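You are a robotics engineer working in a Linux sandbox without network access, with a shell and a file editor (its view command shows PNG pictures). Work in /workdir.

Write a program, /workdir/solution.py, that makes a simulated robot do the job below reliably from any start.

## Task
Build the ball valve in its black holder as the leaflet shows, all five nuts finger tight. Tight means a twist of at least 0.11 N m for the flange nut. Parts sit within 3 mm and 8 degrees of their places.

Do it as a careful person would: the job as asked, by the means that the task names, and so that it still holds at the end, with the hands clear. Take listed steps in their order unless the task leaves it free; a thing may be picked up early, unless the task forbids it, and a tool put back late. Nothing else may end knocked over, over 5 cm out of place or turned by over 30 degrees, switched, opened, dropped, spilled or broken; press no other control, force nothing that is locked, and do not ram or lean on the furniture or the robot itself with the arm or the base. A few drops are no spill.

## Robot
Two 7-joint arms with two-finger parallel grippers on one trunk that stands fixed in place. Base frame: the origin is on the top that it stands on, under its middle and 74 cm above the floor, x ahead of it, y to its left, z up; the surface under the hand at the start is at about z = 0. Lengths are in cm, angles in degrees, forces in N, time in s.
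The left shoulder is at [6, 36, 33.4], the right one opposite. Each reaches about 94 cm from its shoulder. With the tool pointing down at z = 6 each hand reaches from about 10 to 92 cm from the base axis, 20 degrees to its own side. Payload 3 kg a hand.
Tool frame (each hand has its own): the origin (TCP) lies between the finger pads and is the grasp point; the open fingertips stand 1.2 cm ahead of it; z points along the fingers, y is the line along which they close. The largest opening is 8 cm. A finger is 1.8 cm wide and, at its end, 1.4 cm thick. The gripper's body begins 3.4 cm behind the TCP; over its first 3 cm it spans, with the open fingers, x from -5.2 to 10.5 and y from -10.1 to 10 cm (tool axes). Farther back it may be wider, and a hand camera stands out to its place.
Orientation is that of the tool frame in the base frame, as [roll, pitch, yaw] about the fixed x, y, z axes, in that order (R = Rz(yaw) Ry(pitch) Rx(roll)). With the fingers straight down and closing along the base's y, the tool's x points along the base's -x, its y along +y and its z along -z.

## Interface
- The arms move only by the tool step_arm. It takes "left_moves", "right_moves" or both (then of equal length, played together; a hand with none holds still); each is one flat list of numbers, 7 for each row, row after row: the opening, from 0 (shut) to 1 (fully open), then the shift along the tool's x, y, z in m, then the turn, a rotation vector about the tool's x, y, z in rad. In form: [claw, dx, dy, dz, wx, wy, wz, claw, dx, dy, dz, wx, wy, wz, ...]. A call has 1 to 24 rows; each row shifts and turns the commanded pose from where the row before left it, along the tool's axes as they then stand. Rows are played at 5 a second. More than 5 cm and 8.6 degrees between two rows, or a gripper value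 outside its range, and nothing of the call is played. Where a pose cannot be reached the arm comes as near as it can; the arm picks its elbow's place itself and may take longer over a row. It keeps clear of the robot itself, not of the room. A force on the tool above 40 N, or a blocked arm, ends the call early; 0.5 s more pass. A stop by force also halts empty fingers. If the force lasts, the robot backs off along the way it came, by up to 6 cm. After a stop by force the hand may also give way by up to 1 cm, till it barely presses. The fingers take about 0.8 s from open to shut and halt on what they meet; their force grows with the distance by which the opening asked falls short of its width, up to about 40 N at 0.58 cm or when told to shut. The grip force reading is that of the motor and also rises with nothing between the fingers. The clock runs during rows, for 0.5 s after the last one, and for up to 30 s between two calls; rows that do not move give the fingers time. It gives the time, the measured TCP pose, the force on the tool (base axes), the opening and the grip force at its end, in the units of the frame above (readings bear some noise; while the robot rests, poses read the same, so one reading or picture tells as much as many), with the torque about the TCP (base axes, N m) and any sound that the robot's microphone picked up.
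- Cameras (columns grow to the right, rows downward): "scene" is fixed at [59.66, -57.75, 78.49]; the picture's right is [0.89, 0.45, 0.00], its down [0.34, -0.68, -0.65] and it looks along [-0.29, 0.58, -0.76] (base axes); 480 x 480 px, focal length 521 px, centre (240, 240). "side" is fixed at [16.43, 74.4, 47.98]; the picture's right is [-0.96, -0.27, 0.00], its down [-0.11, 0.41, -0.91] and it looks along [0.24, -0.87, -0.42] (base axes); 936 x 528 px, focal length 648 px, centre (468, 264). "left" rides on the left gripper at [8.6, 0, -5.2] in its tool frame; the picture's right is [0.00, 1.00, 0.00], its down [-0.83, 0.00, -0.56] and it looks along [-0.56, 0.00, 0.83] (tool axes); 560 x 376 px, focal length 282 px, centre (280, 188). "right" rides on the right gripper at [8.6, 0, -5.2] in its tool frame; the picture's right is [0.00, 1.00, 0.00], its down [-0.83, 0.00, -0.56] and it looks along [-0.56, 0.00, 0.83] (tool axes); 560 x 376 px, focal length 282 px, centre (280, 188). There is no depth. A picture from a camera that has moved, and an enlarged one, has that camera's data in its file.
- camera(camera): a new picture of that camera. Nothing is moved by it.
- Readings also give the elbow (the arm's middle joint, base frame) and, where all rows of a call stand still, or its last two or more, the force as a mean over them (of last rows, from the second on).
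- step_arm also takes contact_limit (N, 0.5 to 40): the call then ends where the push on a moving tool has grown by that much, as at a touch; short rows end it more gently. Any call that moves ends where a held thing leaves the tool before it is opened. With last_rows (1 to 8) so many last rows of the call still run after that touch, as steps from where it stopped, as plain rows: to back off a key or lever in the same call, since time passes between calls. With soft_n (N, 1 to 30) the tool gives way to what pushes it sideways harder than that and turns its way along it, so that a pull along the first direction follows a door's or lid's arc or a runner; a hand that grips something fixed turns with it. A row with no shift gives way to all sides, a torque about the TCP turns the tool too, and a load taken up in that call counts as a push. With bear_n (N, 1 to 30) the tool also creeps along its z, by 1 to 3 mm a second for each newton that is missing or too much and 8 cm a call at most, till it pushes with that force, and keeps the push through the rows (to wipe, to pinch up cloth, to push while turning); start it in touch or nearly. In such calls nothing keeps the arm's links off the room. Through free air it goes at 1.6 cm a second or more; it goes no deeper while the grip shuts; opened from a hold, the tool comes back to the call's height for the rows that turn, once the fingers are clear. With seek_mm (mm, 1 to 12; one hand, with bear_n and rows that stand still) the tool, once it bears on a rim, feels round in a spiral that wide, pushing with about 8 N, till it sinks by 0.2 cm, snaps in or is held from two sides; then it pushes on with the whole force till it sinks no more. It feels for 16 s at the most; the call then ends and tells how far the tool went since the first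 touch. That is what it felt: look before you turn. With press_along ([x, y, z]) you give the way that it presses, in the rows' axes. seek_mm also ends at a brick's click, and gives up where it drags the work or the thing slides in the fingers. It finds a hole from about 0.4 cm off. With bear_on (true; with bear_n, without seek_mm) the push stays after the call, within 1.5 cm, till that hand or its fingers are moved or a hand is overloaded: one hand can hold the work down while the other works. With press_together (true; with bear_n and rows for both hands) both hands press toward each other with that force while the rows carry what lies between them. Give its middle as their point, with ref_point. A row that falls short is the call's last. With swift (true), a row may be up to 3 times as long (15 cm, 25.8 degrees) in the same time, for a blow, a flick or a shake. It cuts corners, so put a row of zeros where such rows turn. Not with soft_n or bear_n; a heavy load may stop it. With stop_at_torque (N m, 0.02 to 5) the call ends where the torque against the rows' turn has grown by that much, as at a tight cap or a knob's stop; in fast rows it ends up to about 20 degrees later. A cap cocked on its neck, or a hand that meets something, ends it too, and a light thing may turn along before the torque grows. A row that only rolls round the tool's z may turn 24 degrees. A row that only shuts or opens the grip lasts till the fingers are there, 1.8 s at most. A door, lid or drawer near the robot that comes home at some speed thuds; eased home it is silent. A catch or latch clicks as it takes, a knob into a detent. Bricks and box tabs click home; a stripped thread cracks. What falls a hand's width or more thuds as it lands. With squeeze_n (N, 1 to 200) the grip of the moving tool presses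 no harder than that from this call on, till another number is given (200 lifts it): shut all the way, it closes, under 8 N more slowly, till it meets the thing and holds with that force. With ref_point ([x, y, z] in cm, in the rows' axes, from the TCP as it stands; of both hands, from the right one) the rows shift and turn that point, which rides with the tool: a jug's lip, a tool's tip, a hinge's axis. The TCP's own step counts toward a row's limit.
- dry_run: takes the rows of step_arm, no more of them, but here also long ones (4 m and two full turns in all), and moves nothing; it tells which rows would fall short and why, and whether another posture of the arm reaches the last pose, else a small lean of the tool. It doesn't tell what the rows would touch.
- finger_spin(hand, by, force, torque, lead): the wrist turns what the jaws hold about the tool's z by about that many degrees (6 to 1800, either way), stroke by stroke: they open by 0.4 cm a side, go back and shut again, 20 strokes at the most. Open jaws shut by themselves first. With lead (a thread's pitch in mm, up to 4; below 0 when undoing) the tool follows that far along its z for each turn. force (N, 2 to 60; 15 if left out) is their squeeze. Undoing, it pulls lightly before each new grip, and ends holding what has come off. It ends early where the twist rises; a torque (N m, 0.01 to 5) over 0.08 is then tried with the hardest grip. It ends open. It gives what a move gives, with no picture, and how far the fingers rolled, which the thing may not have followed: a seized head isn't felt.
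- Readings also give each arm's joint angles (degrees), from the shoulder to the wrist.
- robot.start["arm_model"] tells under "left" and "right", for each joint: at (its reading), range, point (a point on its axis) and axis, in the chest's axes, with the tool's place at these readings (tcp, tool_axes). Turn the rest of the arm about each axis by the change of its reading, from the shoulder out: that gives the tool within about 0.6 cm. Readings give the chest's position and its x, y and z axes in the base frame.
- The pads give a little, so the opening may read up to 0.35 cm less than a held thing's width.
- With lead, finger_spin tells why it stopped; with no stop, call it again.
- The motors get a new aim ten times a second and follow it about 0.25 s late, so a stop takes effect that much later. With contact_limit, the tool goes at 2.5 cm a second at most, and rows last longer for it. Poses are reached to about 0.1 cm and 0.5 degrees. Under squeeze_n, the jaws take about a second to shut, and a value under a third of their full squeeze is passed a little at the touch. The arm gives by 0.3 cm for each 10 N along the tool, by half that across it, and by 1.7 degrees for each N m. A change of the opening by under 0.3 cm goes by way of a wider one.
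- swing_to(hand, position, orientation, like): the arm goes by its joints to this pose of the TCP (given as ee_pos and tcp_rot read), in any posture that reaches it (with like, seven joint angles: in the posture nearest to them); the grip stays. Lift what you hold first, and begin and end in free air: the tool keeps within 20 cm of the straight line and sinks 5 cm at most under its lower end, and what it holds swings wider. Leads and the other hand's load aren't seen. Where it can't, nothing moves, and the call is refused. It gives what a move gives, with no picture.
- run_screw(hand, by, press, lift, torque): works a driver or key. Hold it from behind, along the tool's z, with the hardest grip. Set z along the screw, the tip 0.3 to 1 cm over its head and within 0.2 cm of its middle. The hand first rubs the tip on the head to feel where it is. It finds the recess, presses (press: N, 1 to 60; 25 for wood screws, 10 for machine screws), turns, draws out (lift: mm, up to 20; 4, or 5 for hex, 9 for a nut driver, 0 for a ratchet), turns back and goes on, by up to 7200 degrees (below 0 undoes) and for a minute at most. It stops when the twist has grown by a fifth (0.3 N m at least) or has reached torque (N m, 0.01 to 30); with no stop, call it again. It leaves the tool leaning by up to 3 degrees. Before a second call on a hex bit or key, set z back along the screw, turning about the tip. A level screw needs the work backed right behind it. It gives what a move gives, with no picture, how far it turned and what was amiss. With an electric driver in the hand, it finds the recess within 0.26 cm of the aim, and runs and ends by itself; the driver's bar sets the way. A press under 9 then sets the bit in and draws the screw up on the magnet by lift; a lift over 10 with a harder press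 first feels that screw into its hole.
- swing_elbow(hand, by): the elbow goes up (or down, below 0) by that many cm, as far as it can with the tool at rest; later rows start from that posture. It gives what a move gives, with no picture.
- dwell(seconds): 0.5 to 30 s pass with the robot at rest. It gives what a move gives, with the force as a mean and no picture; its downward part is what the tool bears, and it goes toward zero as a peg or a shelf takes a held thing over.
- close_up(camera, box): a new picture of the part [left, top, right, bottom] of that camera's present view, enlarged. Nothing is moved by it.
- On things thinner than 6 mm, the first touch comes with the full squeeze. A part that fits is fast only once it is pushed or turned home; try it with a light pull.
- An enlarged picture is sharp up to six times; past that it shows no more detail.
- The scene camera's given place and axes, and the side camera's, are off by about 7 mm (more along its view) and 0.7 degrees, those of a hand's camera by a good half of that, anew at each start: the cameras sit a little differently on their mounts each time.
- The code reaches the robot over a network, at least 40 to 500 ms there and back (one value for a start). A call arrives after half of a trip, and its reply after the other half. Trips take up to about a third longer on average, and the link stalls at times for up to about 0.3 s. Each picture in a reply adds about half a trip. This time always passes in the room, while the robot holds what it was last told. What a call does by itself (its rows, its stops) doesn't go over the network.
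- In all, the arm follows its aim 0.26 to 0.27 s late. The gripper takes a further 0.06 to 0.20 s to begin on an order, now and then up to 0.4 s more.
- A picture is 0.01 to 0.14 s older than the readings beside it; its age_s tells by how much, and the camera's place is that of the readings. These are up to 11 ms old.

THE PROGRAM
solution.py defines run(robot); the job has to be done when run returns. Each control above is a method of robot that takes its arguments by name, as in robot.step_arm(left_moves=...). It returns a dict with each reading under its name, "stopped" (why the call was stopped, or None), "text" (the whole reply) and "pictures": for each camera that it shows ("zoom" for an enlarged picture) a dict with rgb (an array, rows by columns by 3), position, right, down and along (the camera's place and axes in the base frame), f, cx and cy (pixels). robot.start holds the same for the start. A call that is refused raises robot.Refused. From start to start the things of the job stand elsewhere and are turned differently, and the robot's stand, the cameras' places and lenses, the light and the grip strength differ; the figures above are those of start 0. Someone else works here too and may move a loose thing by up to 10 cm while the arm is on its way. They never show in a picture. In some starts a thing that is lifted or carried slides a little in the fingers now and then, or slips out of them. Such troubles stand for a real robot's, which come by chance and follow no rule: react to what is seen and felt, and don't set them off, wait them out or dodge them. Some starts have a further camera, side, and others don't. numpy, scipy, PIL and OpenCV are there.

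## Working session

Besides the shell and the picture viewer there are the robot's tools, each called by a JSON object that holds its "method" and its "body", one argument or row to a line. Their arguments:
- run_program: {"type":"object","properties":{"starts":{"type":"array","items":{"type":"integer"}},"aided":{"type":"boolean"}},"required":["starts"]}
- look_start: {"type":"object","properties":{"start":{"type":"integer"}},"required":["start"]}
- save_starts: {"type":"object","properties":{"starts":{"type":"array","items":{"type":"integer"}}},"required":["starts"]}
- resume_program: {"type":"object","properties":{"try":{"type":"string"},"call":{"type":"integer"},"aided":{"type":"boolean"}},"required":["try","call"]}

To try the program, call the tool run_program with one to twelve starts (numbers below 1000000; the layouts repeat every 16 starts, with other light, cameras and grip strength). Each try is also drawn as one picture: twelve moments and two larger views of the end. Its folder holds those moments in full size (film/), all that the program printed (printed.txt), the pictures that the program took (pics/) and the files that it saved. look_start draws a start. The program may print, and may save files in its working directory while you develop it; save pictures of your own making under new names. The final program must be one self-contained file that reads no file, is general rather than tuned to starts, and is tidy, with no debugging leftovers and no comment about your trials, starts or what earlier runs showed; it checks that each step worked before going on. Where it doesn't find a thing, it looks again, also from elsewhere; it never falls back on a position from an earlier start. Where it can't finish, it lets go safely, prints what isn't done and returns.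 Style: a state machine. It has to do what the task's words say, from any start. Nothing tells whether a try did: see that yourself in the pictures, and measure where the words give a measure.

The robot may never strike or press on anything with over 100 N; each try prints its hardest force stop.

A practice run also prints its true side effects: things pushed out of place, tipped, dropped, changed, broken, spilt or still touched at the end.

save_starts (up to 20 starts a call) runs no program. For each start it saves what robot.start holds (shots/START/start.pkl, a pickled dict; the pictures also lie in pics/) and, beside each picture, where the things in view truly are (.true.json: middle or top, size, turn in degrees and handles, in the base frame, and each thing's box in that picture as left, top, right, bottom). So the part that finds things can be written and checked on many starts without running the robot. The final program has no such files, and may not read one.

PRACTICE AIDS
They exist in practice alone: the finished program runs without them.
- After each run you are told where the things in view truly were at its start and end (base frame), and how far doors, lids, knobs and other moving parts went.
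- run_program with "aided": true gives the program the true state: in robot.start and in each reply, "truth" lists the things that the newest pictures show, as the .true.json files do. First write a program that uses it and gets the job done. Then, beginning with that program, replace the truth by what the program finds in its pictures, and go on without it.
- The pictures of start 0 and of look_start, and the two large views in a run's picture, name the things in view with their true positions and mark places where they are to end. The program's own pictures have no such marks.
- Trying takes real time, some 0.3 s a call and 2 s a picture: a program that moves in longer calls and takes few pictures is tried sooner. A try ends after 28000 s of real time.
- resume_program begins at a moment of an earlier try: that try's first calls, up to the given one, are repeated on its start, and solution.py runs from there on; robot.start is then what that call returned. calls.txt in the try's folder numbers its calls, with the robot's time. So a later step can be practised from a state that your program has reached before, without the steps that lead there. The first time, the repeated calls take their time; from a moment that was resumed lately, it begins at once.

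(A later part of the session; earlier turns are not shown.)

```bash
cd /workdir; cat src/d_vision.py src/f_kinematics.py
```

```text
# ---------------------------------------------------------------- pictures and edge fitting


class View:
    """A picture, its camera's pose and the bodies that may hide things in it."""

    def __init__(self, picture, mount=None, blockers=()):
        self.rgb = np.ascontiguousarray(picture["rgb"])
        self.f = picture["f"]
        self.centre = np.array([picture["cx"], picture["cy"]]) - 0.5
        axes = np.column_stack([picture["right"], picture["down"], picture["along"]])
        self.reported = frame(picture["position"], Rotation.from_matrix(axes).as_matrix())
        self.pose = self.reported if mount is None else self.reported @ mount
        self.blockers = list(blockers)
        self.size = np.array(self.rgb.shape[1::-1])
        self._gradients = {}

    @property
    def eye(self):
        return self.pose[:3, 3]

    def project(self, points):
        local = (np.asarray(points, float) - self.eye) @ self.pose[:3, :3]
        return local[..., :2] / np.maximum(local[..., 2:], 1e-3) * self.f + self.centre

    def ray(self, pixels):
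        xy = (np.asarray(pixels, float) - self.centre) / self.f
        return np.concatenate([xy, np.ones_like(xy[..., :1])], axis=-1) @ self.pose[:3, :3].T

    def on_level(self, pixels, z):
        ray = self.ray(pixels)
        return self.eye + ray * (z - self.eye[2]) / np.minimum(ray[..., 2:], -1e-3)

    def scale(self, point):
        """Pixels to the cm at a point."""
        return self.f / max((point - self.eye) @ self.pose[:3, 2], 1.0)

    def shows(self, points, margin=3):
        pixels = self.project(points)
        shown = ((pixels > margin) & (pixels < self.size - 1 - margin)).all(-1)
        for shape, pose in self.blockers:
            back = inverse(pose)
            shown &= ~shape.hides(apply(back, points), apply(back, self.eye))
        return shown

    def gradients(self, blur):
        if blur not in self._gradients:
            image = cv2.GaussianBlur(np.sqrt(self.rgb.astype(np.float32) + 8) * 20, (0, 0), blur)
            self._gradients[blur] = [cv2.Sobel(image, cv2.CV_32F, *order) * (blur / 8) for order in ((1, 0), (0, 1))]
        return self._gradients[blur]

    def edge_strength(self, pixels, normals, blur):
        """The contrast across the normals at these pixels (n, k, 2), less that along them."""
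        gx, gy = (cv2.remap(g, pixels.astype(np.float32), None, cv2.INTER_LINEAR) for g in self.gradients(blur))
        nx, ny = normals[:, 0, None, None], normals[:, 1, None, None]
        across = ((gx * nx + gy * ny) ** 2).sum(-1)
        along = ((gy * nx - gx * ny) ** 2).sum(-1)
        return np.sqrt(np.maximum(across - 3 * along, 0))

    def model_edges(self, shape, pose):
        """The shape's edge points that show here, their pixels and their normals in the picture."""
        points, tangents = shape.edges(apply(inverse(pose), self.eye))
        points, tangents = apply(pose, points), tangents @ pose[:3, :3].T
        shown = self.shows(points)
        points, tangents = points[shown], tangents[shown]
        pixels = self.project(points)
        direction = unit(self.project(points + 0.01 * tangents) - pixels)
        return points, pixels, direction[:, ::-1] * [1, -1]

    def match(self, pixels, normals, reach):
        """For each model edge, the offset of the likeliest picture edge within reach, and its weight."""
        blur = 1.0 if reach < 8 else 1.6
        offsets = np.linspace(-reach, reach, 2 * int(np.ceil(reach / blur * 1.5)) + 1)
        strength = self.edge_strength(pixels[:, None] + offsets[:, None] * normals[:, None], normals, blur)
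        before, here, after = strength[:, :-2], strength[:, 1:-1], strength[:, 2:]
        worth = here / (here + 6) * (here > before) * (here >= after) * (here > 0.8)
        best = np.argmax(worth * np.exp(-(offsets[1:-1] / reach) ** 2), axis=1)
        rows = np.arange(len(pixels))
        a, b, c = before[rows, best], here[rows, best], after[rows, best]
        fine = np.clip((c - a) / (2 * np.maximum(2 * b - a - c, 1e-6)), -0.5, 0.5)
        return offsets[best + 1] + fine * (offsets[1] - offsets[0]), worth[rows, best]

    def sensitivity(self, points, normals):
        """How many pixels each edge moves along its normal per cm that its point moves."""
        local = (points - self.eye) @ self.pose[:3, :3]
        inward = -(normals * local[:, :2]).sum(1) / local[:, 2]
        return np.c_[normals, inward] * (self.f / local[:, 2:]) @ self.pose[:3, :3].T


def fit(shape, pose, views, spread, reaches=(0.3, 0.2, 0.12, 0.07, 0.05), prior=None):
    """Pull the shape's edges onto those in the views.

    spread gives how far the pose may plausibly lie from the prior: three shifts (cm) and three turns
    (degrees) along the base axes, or a 6 x 6 matrix whose columns are such steps (cm and rad).
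    """
    prior = pose if prior is None else prior
    if np.ndim(spread) == 1:
        spread = np.diag(np.r_[spread[:3], np.radians(spread[3:])])
    for reach in reaches:
        blocks = []
        for view in views:
            points, pixels, normals = view.model_edges(shape, pose)
            if len(points) >= 5:
                limit = max(2.5, reach * view.scale(pose[:3, 3]))
                offsets, worth = view.match(pixels, normals, limit)
                gain = view.sensitivity(points, normals)
                slopes = np.c_[gain, np.cross(points - pose[:3, 3], gain)]
                blocks.append(np.c_[np.c_[slopes, offsets] / limit, worth])
        if not blocks:
            break
        rows = np.vstack(blocks)
        moved = np.r_[pose[:3, 3] - prior[:3, 3], rotvec(pose @ inverse(prior))]
        amounts = robust_solve(rows[:, :6] @ spread, rows[:, 6] + rows[:, :6] @ moved, rows[:, 7], rows[:, 6])
        pose = nudged(prior, spread @ amounts)
    return pose


def robust_solve(slopes, offsets, worth, misfit):
    """Least squares that shrugs off stray matches; each unknown has a prior of one."""
    for width in (1.0, 0.6, 0.4, 0.3, 0.25):
        weights = 4 * worth / (1 + (misfit / width) ** 2) ** 1.5
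        normal = slopes.T @ (slopes * weights[:, None]) + np.eye(slopes.shape[1])
        amounts = np.linalg.solve(normal, slopes.T @ (weights * offsets))
        misfit = offsets - slopes @ amounts
    return amounts


def support(shape, pose, views, slack=0.04):
    """The share of the shape's visible edges that the views bear out."""
    found = []
    for view in views:
        points, pixels, normals = view.model_edges(shape, pose)
        if len(points) >= 5:
            limit = max(1.0, slack * view.scale(pose[:3, 3]))
            offsets, worth = view.match(pixels, normals, 2 * limit + 1)
            found.append(np.minimum(2.5 * worth, 1) * np.exp(-(offsets / limit) ** 4 / 2))
    found = np.concatenate(found + [np.zeros(5)])
    return float(found.mean())


# ---------------------------------------------------------------- kinematics


class Chain:
    """One arm's joints; all methods work on many postures at once."""

    EASY = np.radians([0, 0, 0, 110, 0, 70, -45])
    PULL = np.array([0.2, 0.3, 1.0, 0.2, 0.5, 0.3, 0.1])

    def __init__(self, model, chest):
        self.zero = np.radians(model["at"])
        self.low, self.high = np.radians(model["range"]).T
        self.points = apply(chest, model["point"])
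        self.axes = unit(model["axis"]) @ chest[:3, :3].T
        axes = Rotation.from_matrix(np.transpose(model["tool_axes"])).as_matrix()
        self.tool = chest @ frame(model["tcp"], axes)
        self.cross = np.array([np.cross(np.eye(3), axis) for axis in self.axes])

    def forward(self, joints):
        """The tool poses, and each joint's point and axis."""
        delta = (joints - self.zero)[..., None, None]
        turns = np.eye(3) + np.sin(delta) * self.cross + (1 - np.cos(delta)) * (self.cross @ self.cross)
        moves = np.zeros(turns.shape[:2] + (4, 4))
        moves[..., :3, :3] = turns
        moves[..., :3, 3] = self.points - np.einsum("njab,jb->nja", turns, self.points)
        moves[..., 3, 3] = 1
        for k in range(1, 7):
            moves[:, k] = moves[:, k - 1] @ moves[:, k]
        points = np.einsum("njab,jb->nja", moves[..., :3, :3], self.points) + moves[..., :3, 3]
        return moves[:, 6] @ self.tool, points, np.einsum("njab,jb->nja", moves[..., :3, :3], self.axes)

    def solve(self, goals, seeds, rounds=40, ease=0.0):
        """Postures near the seeds that reach the goals, and which of them do."""
        joints = np.array(seeds, float)
        for k in range(rounds + 1):
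            tools, points, axes = self.forward(joints)
            twist = Rotation.from_matrix(goals[:, :3, :3] @ tools[:, :3, :3].transpose(0, 2, 1)).as_rotvec()
            error = np.c_[(goals[:, :3, 3] - tools[:, :3, 3]) / 30, twist]
            if k == rounds:
                return joints, np.abs(error).max(1) < 0.004
            jacobian = np.concatenate([np.cross(axes, tools[:, None, :3, 3] - points) / 30, axes], axis=2)
            mapping = jacobian @ np.linalg.inv(jacobian.transpose(0, 2, 1) @ jacobian + 0.002 * np.eye(6))
            crowding = np.maximum(self.low + 0.3 - joints, 0) - np.maximum(joints - self.high + 0.3, 0)
            wish = (ease * self.PULL * (self.EASY - joints) + 0.5 * crowding) * (k < rounds - 4)
            step = wish + np.einsum("nja,na->nj", mapping, error - np.einsum("nja,nj->na", jacobian, wish))
            step /= np.maximum(np.abs(step).max(1, keepdims=True) / 0.5, 1)
            joints = np.clip(joints + step, self.low, self.high)

    def margin(self, joints):
        """Degrees left to the nearest joint limit."""
        return np.degrees(np.minimum(joints - self.low, self.high - joints).min(-1))

    def seeds(self, goals, elbow=0.0):
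        """Elbow-up first guesses that face the goals."""
        seeds = np.tile(self.EASY, (len(goals), 1))
        sight = goals[:, :3, 3] - 21 * goals[:, :3, 2] - self.points[0]
        seeds[:, 0] = (np.arctan2(sight[:, 1], sight[:, 0]) - np.radians(elbow)) * self.axes[0, 2]
        seeds[:, 2] = np.radians(elbow) * self.axes[0, 2]
        tools, _, axes = self.forward(seeds)
        rolled = np.einsum("na,na->n", np.cross(tools[:, :3, 1], goals[:, :3, 1]), axes[:, 6])
        seeds[:, 6] += np.arctan2(rolled, np.einsum("na,na->n", tools[:, :3, 1], goals[:, :3, 1]))
        return np.clip(seeds, self.low, self.high)
```

```bash
cd /workdir; cat dev/exp.py dev/exp2.py dev/vis.py dev/cal1.py dev/e2.py dev/mk.sh
```

```text
# ---- experiment helpers
import pickle
from PIL import Image
np.set_printoptions(precision=2,suppress=True,linewidth=170)
DOWN=np.diag([-1.,1,-1,1])
CAMT=frame((8.6,0,-5.2),np.array([[0,1,0],[-0.8267,0,-0.5627],[-0.5627,0,0.8267]]).T)
LOG=open('log.txt','w')
def log(*a): print(*a,file=LOG,flush=True)
def dn(x,y,z,yaw=0,pitch=0): return shift(x,y,z)@turn(Z,yaw)@turn(Y,pitch)@DOWN
class H:
    def __init__(s,robot,h,share):
        s.r=robot;s.h=h;s.S=share;s.claw=1.;s.n=0
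        st=robot.start; s.S.update(st)
        am=st.get('arm_model') or pickle.load(open('/workdir/shots/0/start.pkl','rb'))['arm_model']; s.ch=Chain(am[h],shift(0,0,33.4))
        s.cmd=s.pose
    @property
    def pose(s): return frame(s.S[s.h+'_ee_pos'],Rotation.from_euler('xyz',s.S[s.h+'_tcp_rot'],degrees=True).as_matrix())
    @property
    def q(s): return np.radians(s.S[s.h+'_joint angles'])
    @property
    def force(s): return np.array(s.S[s.h+'_contact_force'])
    @property
    def opening(s): return s.S[s.h+'_opening']
    def take(s,r):
        s.S.update(r); s.last=r
        ex=[l for l in r['text'].split('\n') if not l.startswith(('time','left_','right_','chest','stops so')) and 'allow a turn' not in l]
        if ex: log('   !',['touch' if 'changed by as much' in e else e[:400] for e in ex])
        return r
    def rows(s,T,step=4.5,astep=8,T0=None,n=None):
        T0=s.pose if T0 is None else T0
        n=n or max(1,int(np.ceil(max(distance(T,T0)/step,angle_of(inverse(T0)@T)/astep))))
        P=[between(T0,T,i/n) for i in range(n+1)]
        return [[s.claw,*((inverse(a)@b)[:3,3]/100),*rotvec(inverse(a)@b)] for a,b in zip(P,P[1:])]
    def play(s,rows,**kw):
        for i in range(0,len(rows),24):
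            r=s.take(s.r.step_arm(**{s.h+'_moves':[float(x) for r in rows[i:i+24] for x in r]},**kw))
            if r['stopped']: break
        return r
    def go(s,T,step=4.5,astep=8,T0=None,n=None,**kw):
        r=s.play(s.rows(T,step,astep,T0,n),**kw); s.cmd=T; return r
    def grip(s,cm,n=1,**kw):
        s.claw=cm/8; return s.play([[s.claw,0,0,0,0,0,0]]*n,**kw)
    def err(s,T): return np.r_[s.pose[:3,3]-T[:3,3],np.degrees(rotvec(s.pose@inverse(T)))]
    def swing(s,T,elbow=0):
        q,ok=s.ch.solve(T[None],s.ch.seeds(T[None],elbow),ease=.2)
        try:
            s.take(s.r.swing_to(hand=s.h,position=[float(x) for x in T[:3,3]],orientation=[float(x) for x in Rotation.from_matrix(T[:3,:3]).as_euler('xyz',degrees=True)],like=[float(x) for x in np.degrees(q[0])]))
            s.cmd=T
            log('swing',s.h,ok,np.degrees(q[0]).round(),np.degrees(s.q).round(),s.err(T),s.S['time'])
            return True
        except s.r.Refused as e: log('REFUSED',s.h,ok,np.degrees(q[0]).round(),e); return False
    def snap(s,name,Xp=None,size=None,cam=None):
        if Xp is None: r=s.r.camera(camera=cam or s.h)
        else:
            f=s.r.start['pictures'][s.h]['f'] if s.h in s.r.start.get('pictures',{}) else 282.4
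            L=apply(inverse(s.pose@CAMT),Xp); u=L[:2]/L[2]*f+[280,188]; w=min(560,max(size*f/L[2],94)); hh=w*376/560
            x0=np.clip(u[0]-w/2,0,560-w); y0=np.clip(u[1]-hh/2,0,376-hh)
            r=s.r.close_up(camera=s.h,box=[int(x0),int(y0),int(x0+w),int(y0+hh)])
        p=list(r['pictures'].values())[0]; p['tool']=s.pose; p['opening']=s.opening; p['truth']=r.get('truth'); p['hand']=s.h
        p['state']={k:v for k,v in s.S.items() if k.startswith(('left_','right_'))}
        pickle.dump(p,open(name+'.pkl','wb')); Image.fromarray(p['rgb']).save(name+'.png'); return p
    def eye(s,Xp,yaw,pitch,dist):
        T=dn(0,0,0,yaw,pitch); C=T@CAMT
        T[:3,3]=np.array(Xp)-C[:3,2]*dist-C[:3,3]; return T
def hands(robot):
    S={}; return H(robot,'left',S),H(robot,'right',S)
HS=shift(36.06,1.02,0)@turn(Z,-89.9)
def up(T,z): return shift(z=z)@T
def exact(A,T,tol=.04,n=4):
    A.go(T)
    for i in range(n):
        if np.abs(A.err(T)[:2]).max()<tol: break
        A.go(T)
    log('  exact',i,A.err(T))
def pick(A,name,T,width,squeeze=200,h=6,hi=20):
    A.grip(min(8,width+1.2))
    U=T.copy(); U[2,3]=hi
    if distance(A.pose,U)>12 or angle_of(inverse(A.pose)@U)>40:
        if not A.swing(U): A.go(U)
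    A.go(T@shift(z=-h)); exact(A,T@shift(z=-1.5)); A.go(T,T0=T@shift(z=-1.5),step=.5,contact_limit=6); log('  at',A.err(T),A.force)
    A.grip(0,squeeze_n=squeeze); A.grip(0,2); log('pick',name,A.opening,A.S[A.h+'_grasp_force'],A.force)
    G=A.pose; assert A.opening>.3
    A.go(up(T,2),T0=T,step=.7); A.go(U); log('  lifted',A.opening)
    A.snap(name+'_hand',apply(A.pose,[0,0,1]),max(5,width*2))
    return G
def descend(A,T,dz,limit=6,step=.25):
    A.go(up(T,-dz),T0=T,step=step,contact_limit=limit); log('  down',A.err(up(T,-dz)),A.force)
def carry(A,T,hi=21):
    U=T.copy(); U[2,3]=hi; A.go(U); exact(A,T)
def release(A,w,hi=21):
    A.grip(w); A.grip(w,2); U=A.pose.copy(); U[2,3]=hi; A.go(U)
def check(A,name,z=6,w=12,pitch=10):
    yw=yaw_of(A.pose@DOWN); A.go(A.eye([36.06,1.02,z],yw,pitch,22)); p=A.snap(name,[36.06,1.02,z],w)
    log('truth',[(t['name'],t['centre'],t['yaw'],t['tilt']) for t in p['truth'] or [] if np.hypot(t['centre'][0]-36,t['centre'][1]-1)<7 and 'housing' not in t['name'] and 'seat' not in t['name'] and 'thrust' not in t['name']])
import time
T00=time.time()
def tm(A): return 'sim %.0f real %.0f'%(A.S['time'],time.time()-T00)
def strokes(A,n,deg,shut=1.1,opn=2.1,**kw):
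    k=int(np.ceil(deg/23.9)); a=np.radians(deg)/k; dz=.00125*deg/360/k
    one=[[shut/8,0,0,0,0,0,0]]+[[shut/8,0,0,dz,0,0,a]]*k+[[opn/8,0,0,0,0,0,0]]+[[opn/8,0,0,0,0,0,-a]]*k
    A.claw=opn/8
    return A.play(one*n,**kw)
import sys,pickle,glob,os,time
_src=''.join(open(f).read() for f in sorted(glob.glob('/workdir/src/*.py')))
open('/workdir/dev/_all.py','w').write(_src)
exec(compile(_src,'/workdir/dev/_all.py','exec'))
sys.path.insert(0,'/workdir/dev')
from tile import tile
np.set_printoptions(precision=3,suppress=True,linewidth=170)
def load(f,mount=None):
    p=pickle.load(open(f,'rb')); v=View(p,mount); v.raw=p; v.name=f; return v
def draw(v,items,k=1,crop=None):
    im=cv2.resize(v.rgb,None,fx=k,fy=k,interpolation=cv2.INTER_CUBIC)
    for sh,T in items:
        P,px,n=v.model_edges(sh,T)
        for q in px: cv2.circle(im,tuple(np.round(((q+.5)*k-.5)*8).astype(int)),6,(255,0,255),-1,cv2.LINE_AA,3)
    return im
from scipy.spatial import cKDTree
def dimfit(mk,d,T,views,spread,reaches=(.4,.3,.2,.12,.08,.06,.05,.04,.04),fixed=(),sd=.1):
    d=dict(d); names=[k for k in d if k not in fixed]; d0=dict(d)
    T=fit(mk(d),T,views,spread,(.5,.4,.3,.2)); 
    for reach in reaches:
        sh=mk(d); S2={k:mk({**d,k:d[k]+1e-6}) for k in names}; rows=[]
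        for v in views:
            P,px,n=v.model_edges(sh,T); lim=max(2.5,reach*v.scale(T[:3,3])); off,ww=v.match(px,n,lim); S=v.sensitivity(P,n)
            j=np.zeros((len(P),len(names))); eye=apply(inverse(T),v.eye)
            A=np.concatenate([sh.rims]+sh.contours(eye),1)[0]; idx=cKDTree(A).query(apply(inverse(T),P))[1]
            for k,nm in enumerate(names):
                Bq=np.concatenate([S2[nm].rims]+S2[nm].contours(eye),1)[0]
                if len(Bq)==len(A): j[:,k]=(((Bq-A)[idx]/1e-6)@T[:3,:3].T*S).sum(1)
            rows.append(np.c_[np.c_[S,np.cross(P-T[:3,3],S),j,off]/lim,ww])
        r=np.vstack(rows); sc=np.r_[spread[:3],np.radians(spread[3:]),[sd]*len(names)]
        x=robust_solve(r[:,:-2]*sc,r[:,-2],r[:,-1],r[:,-2])*sc
        T=nudged(T,x[:6])
        for k,nm in enumerate(names): d[nm]+=x[6+k]
    print(" pose",T[:3,3],T[:3,2],round(yaw_of(T),1),round(tilt_of(T),1),'sup %.2f'%support(mk(d),T,views),{k:round(float(x),3) for k,x in d.items()})
    return d,T
exec(open('/workdir/dev/vis.py').read())
from scipy.optimize import least_squares
names='pl pw pz sx sy sd fl fw fr fz ol ow ux uy ud uz'.split()
d0=dict(pl=15.4,pw=9.6,pz=1.2,sx=6.6,sy=3.7,sd=.95,fl=9,fw=5.6,fr=.8,fz=6.3,ol=4.8,ow=4.2,ux=3.4,uy=1.85,ud=.8,uz=8.7)
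Q=[(1,1),(1,-1),(-1,1),(-1,-1)]
def mk(d):
    return Shape([Slab(rectangle(d['pl'],d['pw']),0,d['pz'],edges='t'),
      *[Slab(circle(d['sd'],a*d['sx'],b*d['sy']),d['pz']-.05,d['pz']+.03,edges='t') for a,b in Q],
      Slab(rectangle(d['fl'],d['fw'],d['fr']),d['fz']-.7,d['fz'],(rectangle(d['ol'],d['ow']),),edges='th'),
      Slab(rectangle(5.8,5.2),1.2,d['fz']-.5,edges=''),Slab(hexagon(3.2),-5.9,5.9,edges='',pose=shift(z=3.8)@turn(Y,90)),
      *[Slab(circle(d['ud'],a*d['ux'],b*d['uy']),d['fz'],d['uz'],edges='s') for a,b in Q]],.25)
R='runs/004_start0/'
V={h:[load(R+'c_%s%d.pkl'%(h,i)) for i in range(8)] for h in('left','right')}
T=shift(36,1,0)@turn(Z,-90)
d=dict(d0); M={h:np.eye(4) for h in V}
def solve(reach,free):
    global T
    sh=mk(d); J=[];r=[];w=[]
    for hi,h in enumerate(V):
        for v in V[h]:
            v.pose=v.reported@M[h]
            P,px,n=v.model_edges(sh,T); off,ww=v.match(px,n,reach); S=v.sensitivity(P,n)
            j=np.zeros((len(P),18+len(names)))
            j[:,:3]=S; j[:,3:6]=np.cross(P-T[:3,3],S)
            j[:,6+6*hi:9+6*hi]=-S@v.pose[:3,:3]; j[:,9+6*hi:12+6*hi]=-np.cross(P-v.eye,S)@v.pose[:3,:3]
            if free:
                L=apply(inverse(T),P); from scipy.spatial import cKDTree
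                eye=apply(inverse(T),v.eye)
                A=np.concatenate([sh.rims]+sh.contours(eye),1)[0]; idx=cKDTree(A).query(L)[1]
                for k,nm in enumerate(names):
                    s2=SH2[nm]; Bq=np.concatenate([s2.rims]+s2.contours(eye),1)[0]
                    if len(Bq)==len(A): j[:,18+k]=(((Bq-A)[idx]/1e-5)@T[:3,:3].T*S).sum(1)
            J.append(j);r.append(off);w.append(ww)
    J=np.vstack(J);r=np.concatenate(r);w=np.concatenate(w)
    pr=np.r_[[1,1,1e-3,1e-5,1e-5,.1],[.5]*3,[.01]*3,[.5]*3,[.01]*3,[.3]*len(names)]
    x=np.zeros(J.shape[1])
    for it in range(6):
        e=r-J@x; W=w/(1+(e/(reach/4))**2)
        x=np.linalg.solve(J.T@(J*W[:,None])+np.diag(1/pr**2),J.T@(W*r))
    T=nudged(T,x[:6])
    for hi,h in enumerate(V): M[h]=M[h]@nudged(np.eye(4),x[6+6*hi:12+6*hi])
    for k,nm in enumerate(names): d[nm]+=x[18+k]
    return np.median(np.abs(e[w>0]))
for reach,free in [(25,0),(20,0),(15,0),(12,1),(8,1),(6,1),(4,1),(3,1),(3,1),(3,1)]:
    if free: SH2={nm:mk({**d,nm:d[nm]+1e-5}) for nm in names}
    print(reach,round(solve(reach,free),2),end=' | ')
print(); print(T[:3,3],yaw_of(T)); print({k:round(float(x),3) for k,x in d.items()})
for h in V: print(h,M[h][:3,3],np.degrees(rotvec(M[h])))
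pickle.dump(M,open('dev/mount0.pkl','wb'))
for h in V:
    for v in V[h]:
        v.pose=v.reported@M[h]
        P,px,n=v.model_edges(mk(d),T); off,ww=v.match(px,n,3)
        print(np.linalg.lstsq(n*ww[:,None],off*ww,rcond=None)[0]/v.scale(T[:3,3])*10,end=' ')
    print()
tile('v/a.png',[draw(v,[(mk(d),T)],1.5) for v in (V['left'][1],V['right'][2])],2,rot=True)
def park(A):
    s=1 if A.h=='left' else -1
    return A.swing(dn(6,72*s,45,90*s))
def run(robot):
    L,R=hands(robot); truth={}
    def note(p):
        for t in p['truth'] or []: truth[(t['name'],tuple(t['centre']))]=t
    for A,O,y in ((L,R,16),(R,L,-36)):
        park(O); A.grip(0)
        A.swing(A.eye([32,y,0],0,34.2,52)); p=A.snap('wide_'+A.h); note(p)
        k=0
        for v0 in (0,118,236):
            for u0 in (82,268):
                r=robot.close_up(camera=A.h,box=[u0,v0,u0+210,v0+140]); p=list(r['pictures'].values())[0]; p['tool']=A.pose; p['truth']=r.get('truth'); note(p)
                pickle.dump(p,open('tile_%s%d.pkl'%(A.h,k),'wb')); k+=1
        hs=[t for t in truth.values() if 'housing' in t['name']]
        c=np.array(hs[0]['centre'][:2]+[2]) if hs else np.array([34,0,2])
        s=-1 if A is L else 1; az=np.degrees(np.arctan2(c[1]+36*s,c[0]-6))
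        A.grip(8)
        for i,(yw,pt,d) in enumerate([(az,30,30),(az-75,10,28),(az+75,10,28),(az,-5,30)]):
            if A.swing(A.eye(c,yw,pt,d)): note(A.snap('cal_%s%d'%(A.h,i),c,21))
        log(tm(A))
        for k,t in enumerate(list(truth.values())):
            x,y,z=t['centre']
            if t['name'] in('leaflet','ball valve housing') or abs(y)>75 or not 0<x<68: continue
            dl,dr=np.hypot(x-6,y-36),np.hypot(x-6,y+36)
            mine='left' if (dl<dr and dl>28) or dr<28 else 'right'
            if mine!=A.h or (t['name']=='flange nut' and t['tilt']==0 and k%2): continue
            az=np.degrees(np.arctan2(y+36*s,x-6))
            for i,(yw,pt) in enumerate([(az-40,8),(az+40,8)]):
                if A.swing(A.eye(t['centre'],yw,pt,34)): A.snap('part_%s_%d_%d'%(t['name'].split()[-1] if 'washer' not in t['name'] else t['name'].split()[0],k,i),t['centre'],max(t['size'])*1.3+6)
        log(tm(A))
    pickle.dump(list(truth.values()),open('truth.pkl','wb'))
cd /workdir; cat src/*.py dev/exp.py dev/exp2.py $1 > solution.py
```

```bash
cd /workdir; cat dev/dims.py dev/tile.py; ls runs/012_start1; cat runs/012_start1/log.txt | head -60
```

```text
exec(open('/workdir/dev/vis.py').read())
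M=pickle.load(open('dev/mount0.pkl','rb')); R='runs/005_start0/'
def vs(n,h,k): return [load(R+'%s%d.pkl'%(n,i),M[h]) for i in range(k)]
out=[]
def go(n,mk,d,T,views,spread,show=0,**kw):
    print(n,end=''); d,T=dimfit(mk,d,T,views,np.array(spread,float),**kw); out.append(draw(views[show],[(mk(d),T)])); return d,T
UP=[.5,.5,.01,.01,.01,10]; Q=[(1,1),(1,-1),(-1,1),(-1,-1)]
go('ball',lambda d:BallShape([Slab(circle(d['cd']),3.8,d['cz'],edges='t'),Slab(circle(d['sd']),d['cz'],d['sz'],edges='ts'),Slab(rectangle(d['q'],d['q']),d['sz'],d['qz'],edges='ts'),Slab(circle(d['td']),d['qz'],d['tz'],edges='ts'),Slab(circle(d['pd']),0,.6,edges='bs')],d['c'],d['r'],d['b']),
   dict(cd=1.6,cz=4.1,sd=1.2,sz=9,q=.85,qz=9.9,td=.8,tz=11.6,pd=1,c=2.3,r=1.8,b=2),shift(22.2,5.1,0)@turn(Z,38),vs('ball','left',3),UP,1)
go('seat',lambda d:Shape([Slab(rectangle(d['h'],d['w'],d['r']),-d['t']/2,d['t']/2,(circle(d['b']),),pose=turn(Y,90)),Slab(rectangle(1.5,4.7),-2,-.7,edges='')]),dict(h=3.8,w=3.8,r=.5,t=.6,b=2),shift(29.5,17.5,2.7)@turn(Z,-90),vs('seat','left',3),[.5,.5,.1,1,1,3])
ring=lambda d:Shape([Slab(circle(d['d']),0,d['h'],(circle(d['b']),))],.1)
ringp=lambda d:Shape([Slab(circle(d['d']),0,d['h'],(circle(d['b']),)),Slab(circle(d['b']-.1),0,.55,edges='')],.1)
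go('thrust',ringp,dict(d=2.2,h=.3,b=1.3),shift(37,17.5,1.6),vs('wash','left',3),[.5,.5,.03,.01,.01,.01],2)
go('steel',ringp,dict(d=2.2,h=.2,b=.9),shift(43.5,17.5,1.6),vs('wash','left',3),[.5,.5,.03,.01,.01,.01]); out.pop()
go('pack',ring,dict(d=2,h=.8,b=1.3),shift(45,2.1,0),vs('pack','left',2),[.5,.5,.01,.01,.01,.01])
go('gasket',lambda d:Shape([Slab(rectangle(d['l'],d['w'],d['r']),0,d['h'],(rectangle(d['ol'],d['ow']),*[circle(d['b'],a*d['x'],b*d['y']) for a,b in Q]))]),dict(l=9,w=5.6,r=.9,h=.2,ol=4.8,ow=4.2,b=1,x=3.5,y=1.9),shift(41.9,25.3,1.4)@turn(Z,-91)@turn(Y,-11),vs('gasket','left',3),[.5,.5,.3,5,5,3],1)
go('lever',lambda d:Shape([Slab(circle(d['d']),0,d['h'],(rectangle(d['q'],d['q']),)),Slab(rectangle(3,d['nw'],x=2.6),d['n0'],d['n1'],edges=''),Slab(rectangle(d['e']-d['s'],d['w'],.2,x=(d['e']+d['s'])/2),d['g0'],d['g1'])]),dict(d=2.6,h=1,q=.9,nw=1.6,n0=.3,n1=.7,s=3.5,e=11.2,w=2,g0=0,g1=1),shift(36.1,-20.2,1.6)@turn(Z,-101)@turn(Y,-3)@shift(-4.95,0,-.5),vs('lever','right',3),[.5,.5,.1,3,3,3],1)
go('nut',lambda d:Shape([Slab(circle(d['d']),0,d['f'],edges='t'),Slab(hexagon(d['a']),d['f'],d['h'],(circle(d['b']),),edges='tsh')],.08),dict(d=1.7,f=.15,a=1.3,h=1.2,b=.85),shift(44.1,-5.6,0)@turn(Z,-36),vs('nut','right',3),UP)
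R4='runs/004_start0/'
def ld4(n,h):
    v=load(R4+n+'.pkl',M[h]); return v
go('bush',lambda d:Shape([Slab(circle(d['s']),0,d['f'],edges='bs'),Slab(circle(d['d']),d['f'],d['h'],(circle(d['b']),))],.1),dict(s=2,f=.5,d=2.8,h=1.3,b=1.3),shift(16.8,-23.5,0),[ld4('bush2','left'),ld4('bush','right')],[.5,.5,.01,.01,.01,.01])
go('bonnet',lambda d:Shape([Slab(rectangle(d['l'],d['w'],d['r']),0,d['h'],[circle(d['b'],a*3.5,b*1.9) for a,b in Q]),Slab(circle(d['d']),d['h'],d['t'],(circle(d['c']),),edges='tsh')]),dict(l=9,w=5.6,r=.9,h=.8,b=1,d=2.8,t=3.1,c=2.1),shift(9.1,-20.8,0)@turn(Z,-77),[ld4('bonnet','left')],[.5,.5,.01,.01,.01,5])
v=load(R+'hand_y.pkl',M['right']); st=v.raw['state']
for n in ('hand_y','hand_px'):
    v=load(R+n+'.pkl',M['right']); st=v.raw['state']; T=frame(st['left_ee_pos'],Rotation.from_euler('xyz',st['left_tcp_rot'],degrees=True).as_matrix())
    def hit(px,ax,val):
        o=apply(inverse(T),v.eye); r=T[:3,:3].T@v.ray(np.array([559-px[0],375-px[1]],float)); return o+r*(val-o[ax])/r[ax]
    if n=='hand_y':
        print(' body',[hit(p,1,-9.5).round(1) for p in [(271,250),(352,250),(272,100)]],'cam',[hit(p,1,-1.4).round(1) for p in [(123,185),(147,218),(180,193),(156,162)]],'box',[hit(p,1,-1.6).round(1) for p in [(361,164),(402,225)]],'wrist',[hit(p,1,0).round(1) for p in [(238,115),(387,115)]])
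    else: print(' body',[hit(p,0,1.5).round(1) for p in [(103,243),(454,243)]],'cam',[hit(p,0,9).round(1) for p in [(251,222),(305,222)]],'fing',[hit(p,0,.9).round(1) for p in [(213,322),(196,322),(194,293),(166,266),(166,246),(190,246)]],'btn',hit((122,100),0,3).round(1))
tile('v/a.png',out,3,rot=True)
import sys
from PIL import Image, ImageDraw
import os
def tile(out,files,cols,rot=False,scale=1,lab=True):
    ims=[Image.open(f).convert('RGB') if isinstance(f,str) else Image.fromarray(f) for f in files]
    if rot: ims=[i.rotate(180) for i in ims]
    if scale!=1: ims=[i.resize((int(i.width*scale),int(i.height*scale)),Image.LANCZOS) for i in ims]
    w=max(i.width for i in ims);h=max(i.height for i in ims)
    M=Image.new('RGB',(w*cols,h*((len(ims)+cols-1)//cols)))
    for k,i in enumerate(ims):
        if lab and isinstance(files[k],str): ImageDraw.Draw(i).text((3,3),os.path.basename(files[k]),fill=(255,0,255))
        M.paste(i,((k%cols)*w,(k//cols)*h))
    M.save(out)
if __name__=='__main__':
    a=sys.argv[1:]; rot='-r' in a; a=[x for x in a if x!='-r']
    sc=[float(x[2:]) for x in a if x.startswith('-s')]; a=[x for x in a if not x.startswith('-s')]
    tile(a[0],a[2:],int(a[1]),rot,sc[0] if sc else 1)
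cal_left0.pkl
cal_left0.png
cal_left1.pkl
cal_left1.png
cal_left2.pkl
cal_left2.png
cal_left3.pkl
cal_left3.png
cal_right0.pkl
cal_right0.png
cal_right1.pkl
cal_right1.png
cal_right2.pkl
cal_right2.png
cal_right3.pkl
cal_right3.png
calls.txt
film
film.png
log.txt
part_bonnet_5_0.pkl
part_bonnet_5_0.png
part_bush_7_0.pkl
part_bush_7_0.png
part_bush_7_1.pkl
part_bush_7_1.png
part_gasket_4_0.pkl
part_gasket_4_0.png
part_gasket_4_1.pkl
part_gasket_4_1.png
part_lever_8_0.pkl
part_lever_8_0.png
part_lever_8_1.pkl
part_lever_8_1.png
part_nut_10_0.pkl
part_nut_10_0.png
part_nut_10_1.pkl
part_nut_10_1.png
part_nut_12_0.pkl
part_nut_12_0.png
part_nut_12_1.pkl
part_nut_12_1.png
part_nut_14_0.pkl
part_nut_14_0.png
part_nut_14_1.pkl
part_nut_14_1.png
part_ring_6_0.pkl
part_ring_6_0.png
part_ring_6_1.pkl
part_ring_6_1.png
part_seat_0_1.pkl
part_seat_0_1.png
part_seat_1_1.pkl
part_seat_1_1.png
part_steel_9_0.pkl
part_steel_9_0.png
part_steel_9_1.pkl
part_steel_9_1.png
part_thrust_3_0.pkl
part_thrust_3_0.png
part_thrust_3_1.pkl
part_thrust_3_1.png
pics
printed.txt
solution.py
tile_left0.pkl
tile_left1.pkl
tile_left2.pkl
tile_left3.pkl
tile_left4.pkl
tile_left5.pkl
tile_right0.pkl
tile_right1.pkl
tile_right2.pkl
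tile_right3.pkl
tile_right4.pkl
tile_right5.pkl
truth.pkl
wide_left.pkl
wide_left.png
wide_right.pkl
wide_right.png
swing right [ True] [-74. -37. -12. 135.  -7.  81.   7.] [-73. -37. -13. 135.  -8.  81.   8.] [-0.04 -0.01  0.01 -0.1  -0.    0.1 ] 3.7
swing left [ True] [ 20. -15.   4. 120.  15. 107.  24.] [ 19. -16.   5. 120.  15. 107.  24.] [-0.   -0.04 -0.01  0.17 -0.1   0.29] 7.2
swing left [ True] [ 34.   3.   6. 128.  -0.  79.   0.] [ 26.   4.  14. 128.  -1.  79.   1.] [ 0.01  0.   -0.07  0.19  0.1  -0.04] 12.6
swing left [ True] [ 31. -16.   7. 156. -12.  43. -69.] [ 28. -16.   9. 156. -11.  42. -70.] [ 0.    0.01 -0.04 -0.22 -0.01 -0.11] 15.5
swing left [ True] [ 36. -16.   7. 156.  17.  43.  65.] [ 35. -16.   8. 156.  17.  43.  65.] [ 0.03  0.02 -0.04 -0.1  -0.2  -0.06] 20.0
swing left [False] [ 36. -40.   6. 174.   6.  38.  -4.] [  7. -48.  44. 174.  43.  49. -29.] [ 0.04  0.01  0.04  0.   -0.    0.21] 23.5
sim 24 real 25
swing left [ True] [  7. -45.   2. 168.  -5.  62. -44.] [  7. -45.   2. 168.  -5.  62. -44.] [ 0.02  0.02  0.03 -0.16 -0.11  0.13] 26.0
swing left [ True] [ 17. -45.   5. 168.  10.  63.  40.] [ 16. -45.   6. 168.  11.  63.  39.] [ 0.    0.02 -0.03  0.14  0.17 -0.19] 29.2
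swing left [ True] [ -9. -39.   0. 165.  -7.  60. -42.] [ -8. -38.  -1. 164.  -7.  60. -42.] [ 0.03  0.02 -0.04 -0.16  0.12  0.07] 32.5
swing left [ True] [  1. -39.   3. 165.   9.  60.  41.] [  1. -39.   3. 164.   9.  60.  41.] [ 0.02 -0.06  0.01  0.08  0.21 -0.08] 35.7
swing left [ True] [ 61.  13.  10. 111.  -9.  62. -38.] [ 58.  13.  13. 111.  -9.  63. -38.] [-0.04 -0.03 -0.04  0.04  0.09  0.05] 38.9
REFUSED left [ True] [ 66.  13.  11. 111.   3.  62.  42.] it found no way there; nothing moved
swing left [ True] [  3. -27.   2. 158.  -6.  55. -42.] [  3. -27.   1. 158.  -6.  55. -42.] [ 0.03  0.06 -0.04  0.15  0.13  0.05] 42.1
swing left [ True] [ 11. -27.   4. 158.   9.  55.  40.] [ 11. -27.   4. 158.   9.  56.  39.] [-0.03 -0.01  0.02  0.03  0.14  0.04] 45.3
sim 45 real 46
swing left [ True] [-74. -37. -12. 135.  -7.  81.   7.] [-73. -37. -13. 135.  -8.  81.   8.] [-0.04 -0.03  0.05  0.   -0.1   0.1 ] 49.0
swing right [ True] [ -1. -23.   1. 126.   0. 111.  -0.] [ -2. -23.   2. 126.   0. 111.  -0.] [ 0.02  0.04  0.06 -0.17  0.    0.11] 53.6
swing right [ True] [53. 31.  6. 87. -2. 92.  2.] [52. 31.  7. 87. -3. 92.  2.] [-0.02  0.03 -0.09 -0.    0.   -0.05] 59.7
swing right [ True] [ 50.  11.   9. 124.  11.  48.  69.] [ 54.  10.   6. 124.  12.  48.  69.] [-0.    0.04  0.05  0.13 -0.25  0.02] 62.5
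swing right [ True] [ 48.  11.   8. 124. -15.  49. -66.] [ 46.  11.  10. 124. -16.  49. -66.] [-0.03 -0.01  0.03 -0.15 -0.13 -0.15] 67.0
swing right [ True] [ 48.  -6.  10. 148.   2.  33.  -1.] [ 47.  -6.  11. 148.   2.  33.  -1.] [-0.01 -0.02 -0.01 -0.   -0.   -0.05] 69.8
sim 70 real 71
REFUSED right [ True] [ 64.  20.   9. 101.   3.  66.  42.] it found no way there; nothing moved
swing right [ True] [ 59.  20.   8. 101.  -9.  66. -38.] [ 56.  20.  12. 100. -10.  67. -37.] [ 0.03  0.06  0.01 -0.03  0.09 -0.01] 72.7
REFUSED right [ True] [68. 31.  8. 83.  2. 72. 43.] it found no way there; nothing moved
swing right [ True] [ 64.  31.   7.  83.  -9.  72. -39.] [ 62.  31.   9.  83. -10.  73. -38.] [-0.04 -0.03 -0.   -0.15 -0.16 -0.23] 74.7
REFUSED right [False] [72. 47.  6. 53.  1. 83. 43.] it found no way there; nothing moved
REFUSED right [False] [ 72.  47.  -3.  53.  -3.  83. -42.] it found no way there; nothing moved
swing right [ True] [ 41. -10.   9. 142.   9.  54.  39.] [ 41. -10.   9. 142.   9.  54.  39.] [-0.03 -0.01 -0.01 -0.07 -0.31 -0.02] 78.2
swing right [ True] [ 34. -10.   7. 142.  -5.  54. -41.] [ 35. -10.   6. 142.  -6.  54. -41.] [ 0.01 -0.06  0.02 -0.   -0.   -0.03] 81.4
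swing right [ True] [ 36. -12.   8. 143.   9.  55.  39.] [ 35. -12.   9. 143.   9.  55.  39.] [-0.05 -0.01 -0.02 -0.   -0.1  -0.12] 84.6
swing right [ True] [ 29. -12.   6. 143.  -5.  55. -41.] [ 32. -12.   4. 143.  -6.  54. -41.] [-0.   -0.   -0.04  0.08 -0.12  0.19] 87.8
swing right [ True] [ 25. -23.   6. 152.  10.  57.  39.] [ 24. -23.   8. 152.  10.  57.  38.] [ 0.01  0.01 -0.06 -0.    0.   -0.28] 90.9
swing right [ True] [ 17. -23.   4. 153.  -5.  56. -42.] [ 19. -23.   3. 153.  -6.  56. -42.] [ 0.   -0.03  0.02 -0.04 -0.09  0.03] 94.2
swing right [ True] [ 65.   1.  13. 130.   7.  55.  40.] [ 58.   1.  20. 130.   6.  56.  40.] [-0.04  0.01 -0.01 -0.24 -0.17  0.19] 97.4
swing right [ True] [ 59.   1.  12. 130.  -7.  55. -39.] [ 53.   1.  18. 130.  -7.  55. -40.] [-0.01 -0.03  0.02  0.19  0.3   0.02] 100.6
swing right [ True] [ 34. -38.   7. 164.  12.  59.  38.] [ 33. -38.   9. 164.  13.  59.  37.] [ 0.03 -0.06  0.03  0.08 -0.21 -0.14] 103.7
swing right [ True] [ 25. -38.   5. 165.  -3.  58. -45.] [ 25. -38.   5. 164.  -4.  58. -45.] [-0.04 -0.01  0.01 -0.1   0.03  0.07] 107.0
swing right [ True] [ 34.  -1.   7. 132.   7.  55.  40.] [ 33.  -1.   8. 132.   7.  55.  39.] [ 0.01  0.01  0.02  0.1   0.1  -0.03] 110.3
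swing right [ True] [ 28.  -1.   6. 132.  -7.  55. -40.] [ 29.  -1.   5. 132.  -6.  55. -40.] [ 0.04 -0.04  0.03  0.22  0.05  0.07] 113.5
sim 114 real 112
```

```bash
cd /workdir; python3 dev/tile.py v/a.png 2 -r -s1.5 runs/012_start1/wide_left.png runs/012_start1/wide_right.png runs/012_start6/wide_left.png runs/012_start6/wide_right.png
```

```text
(no output)
```

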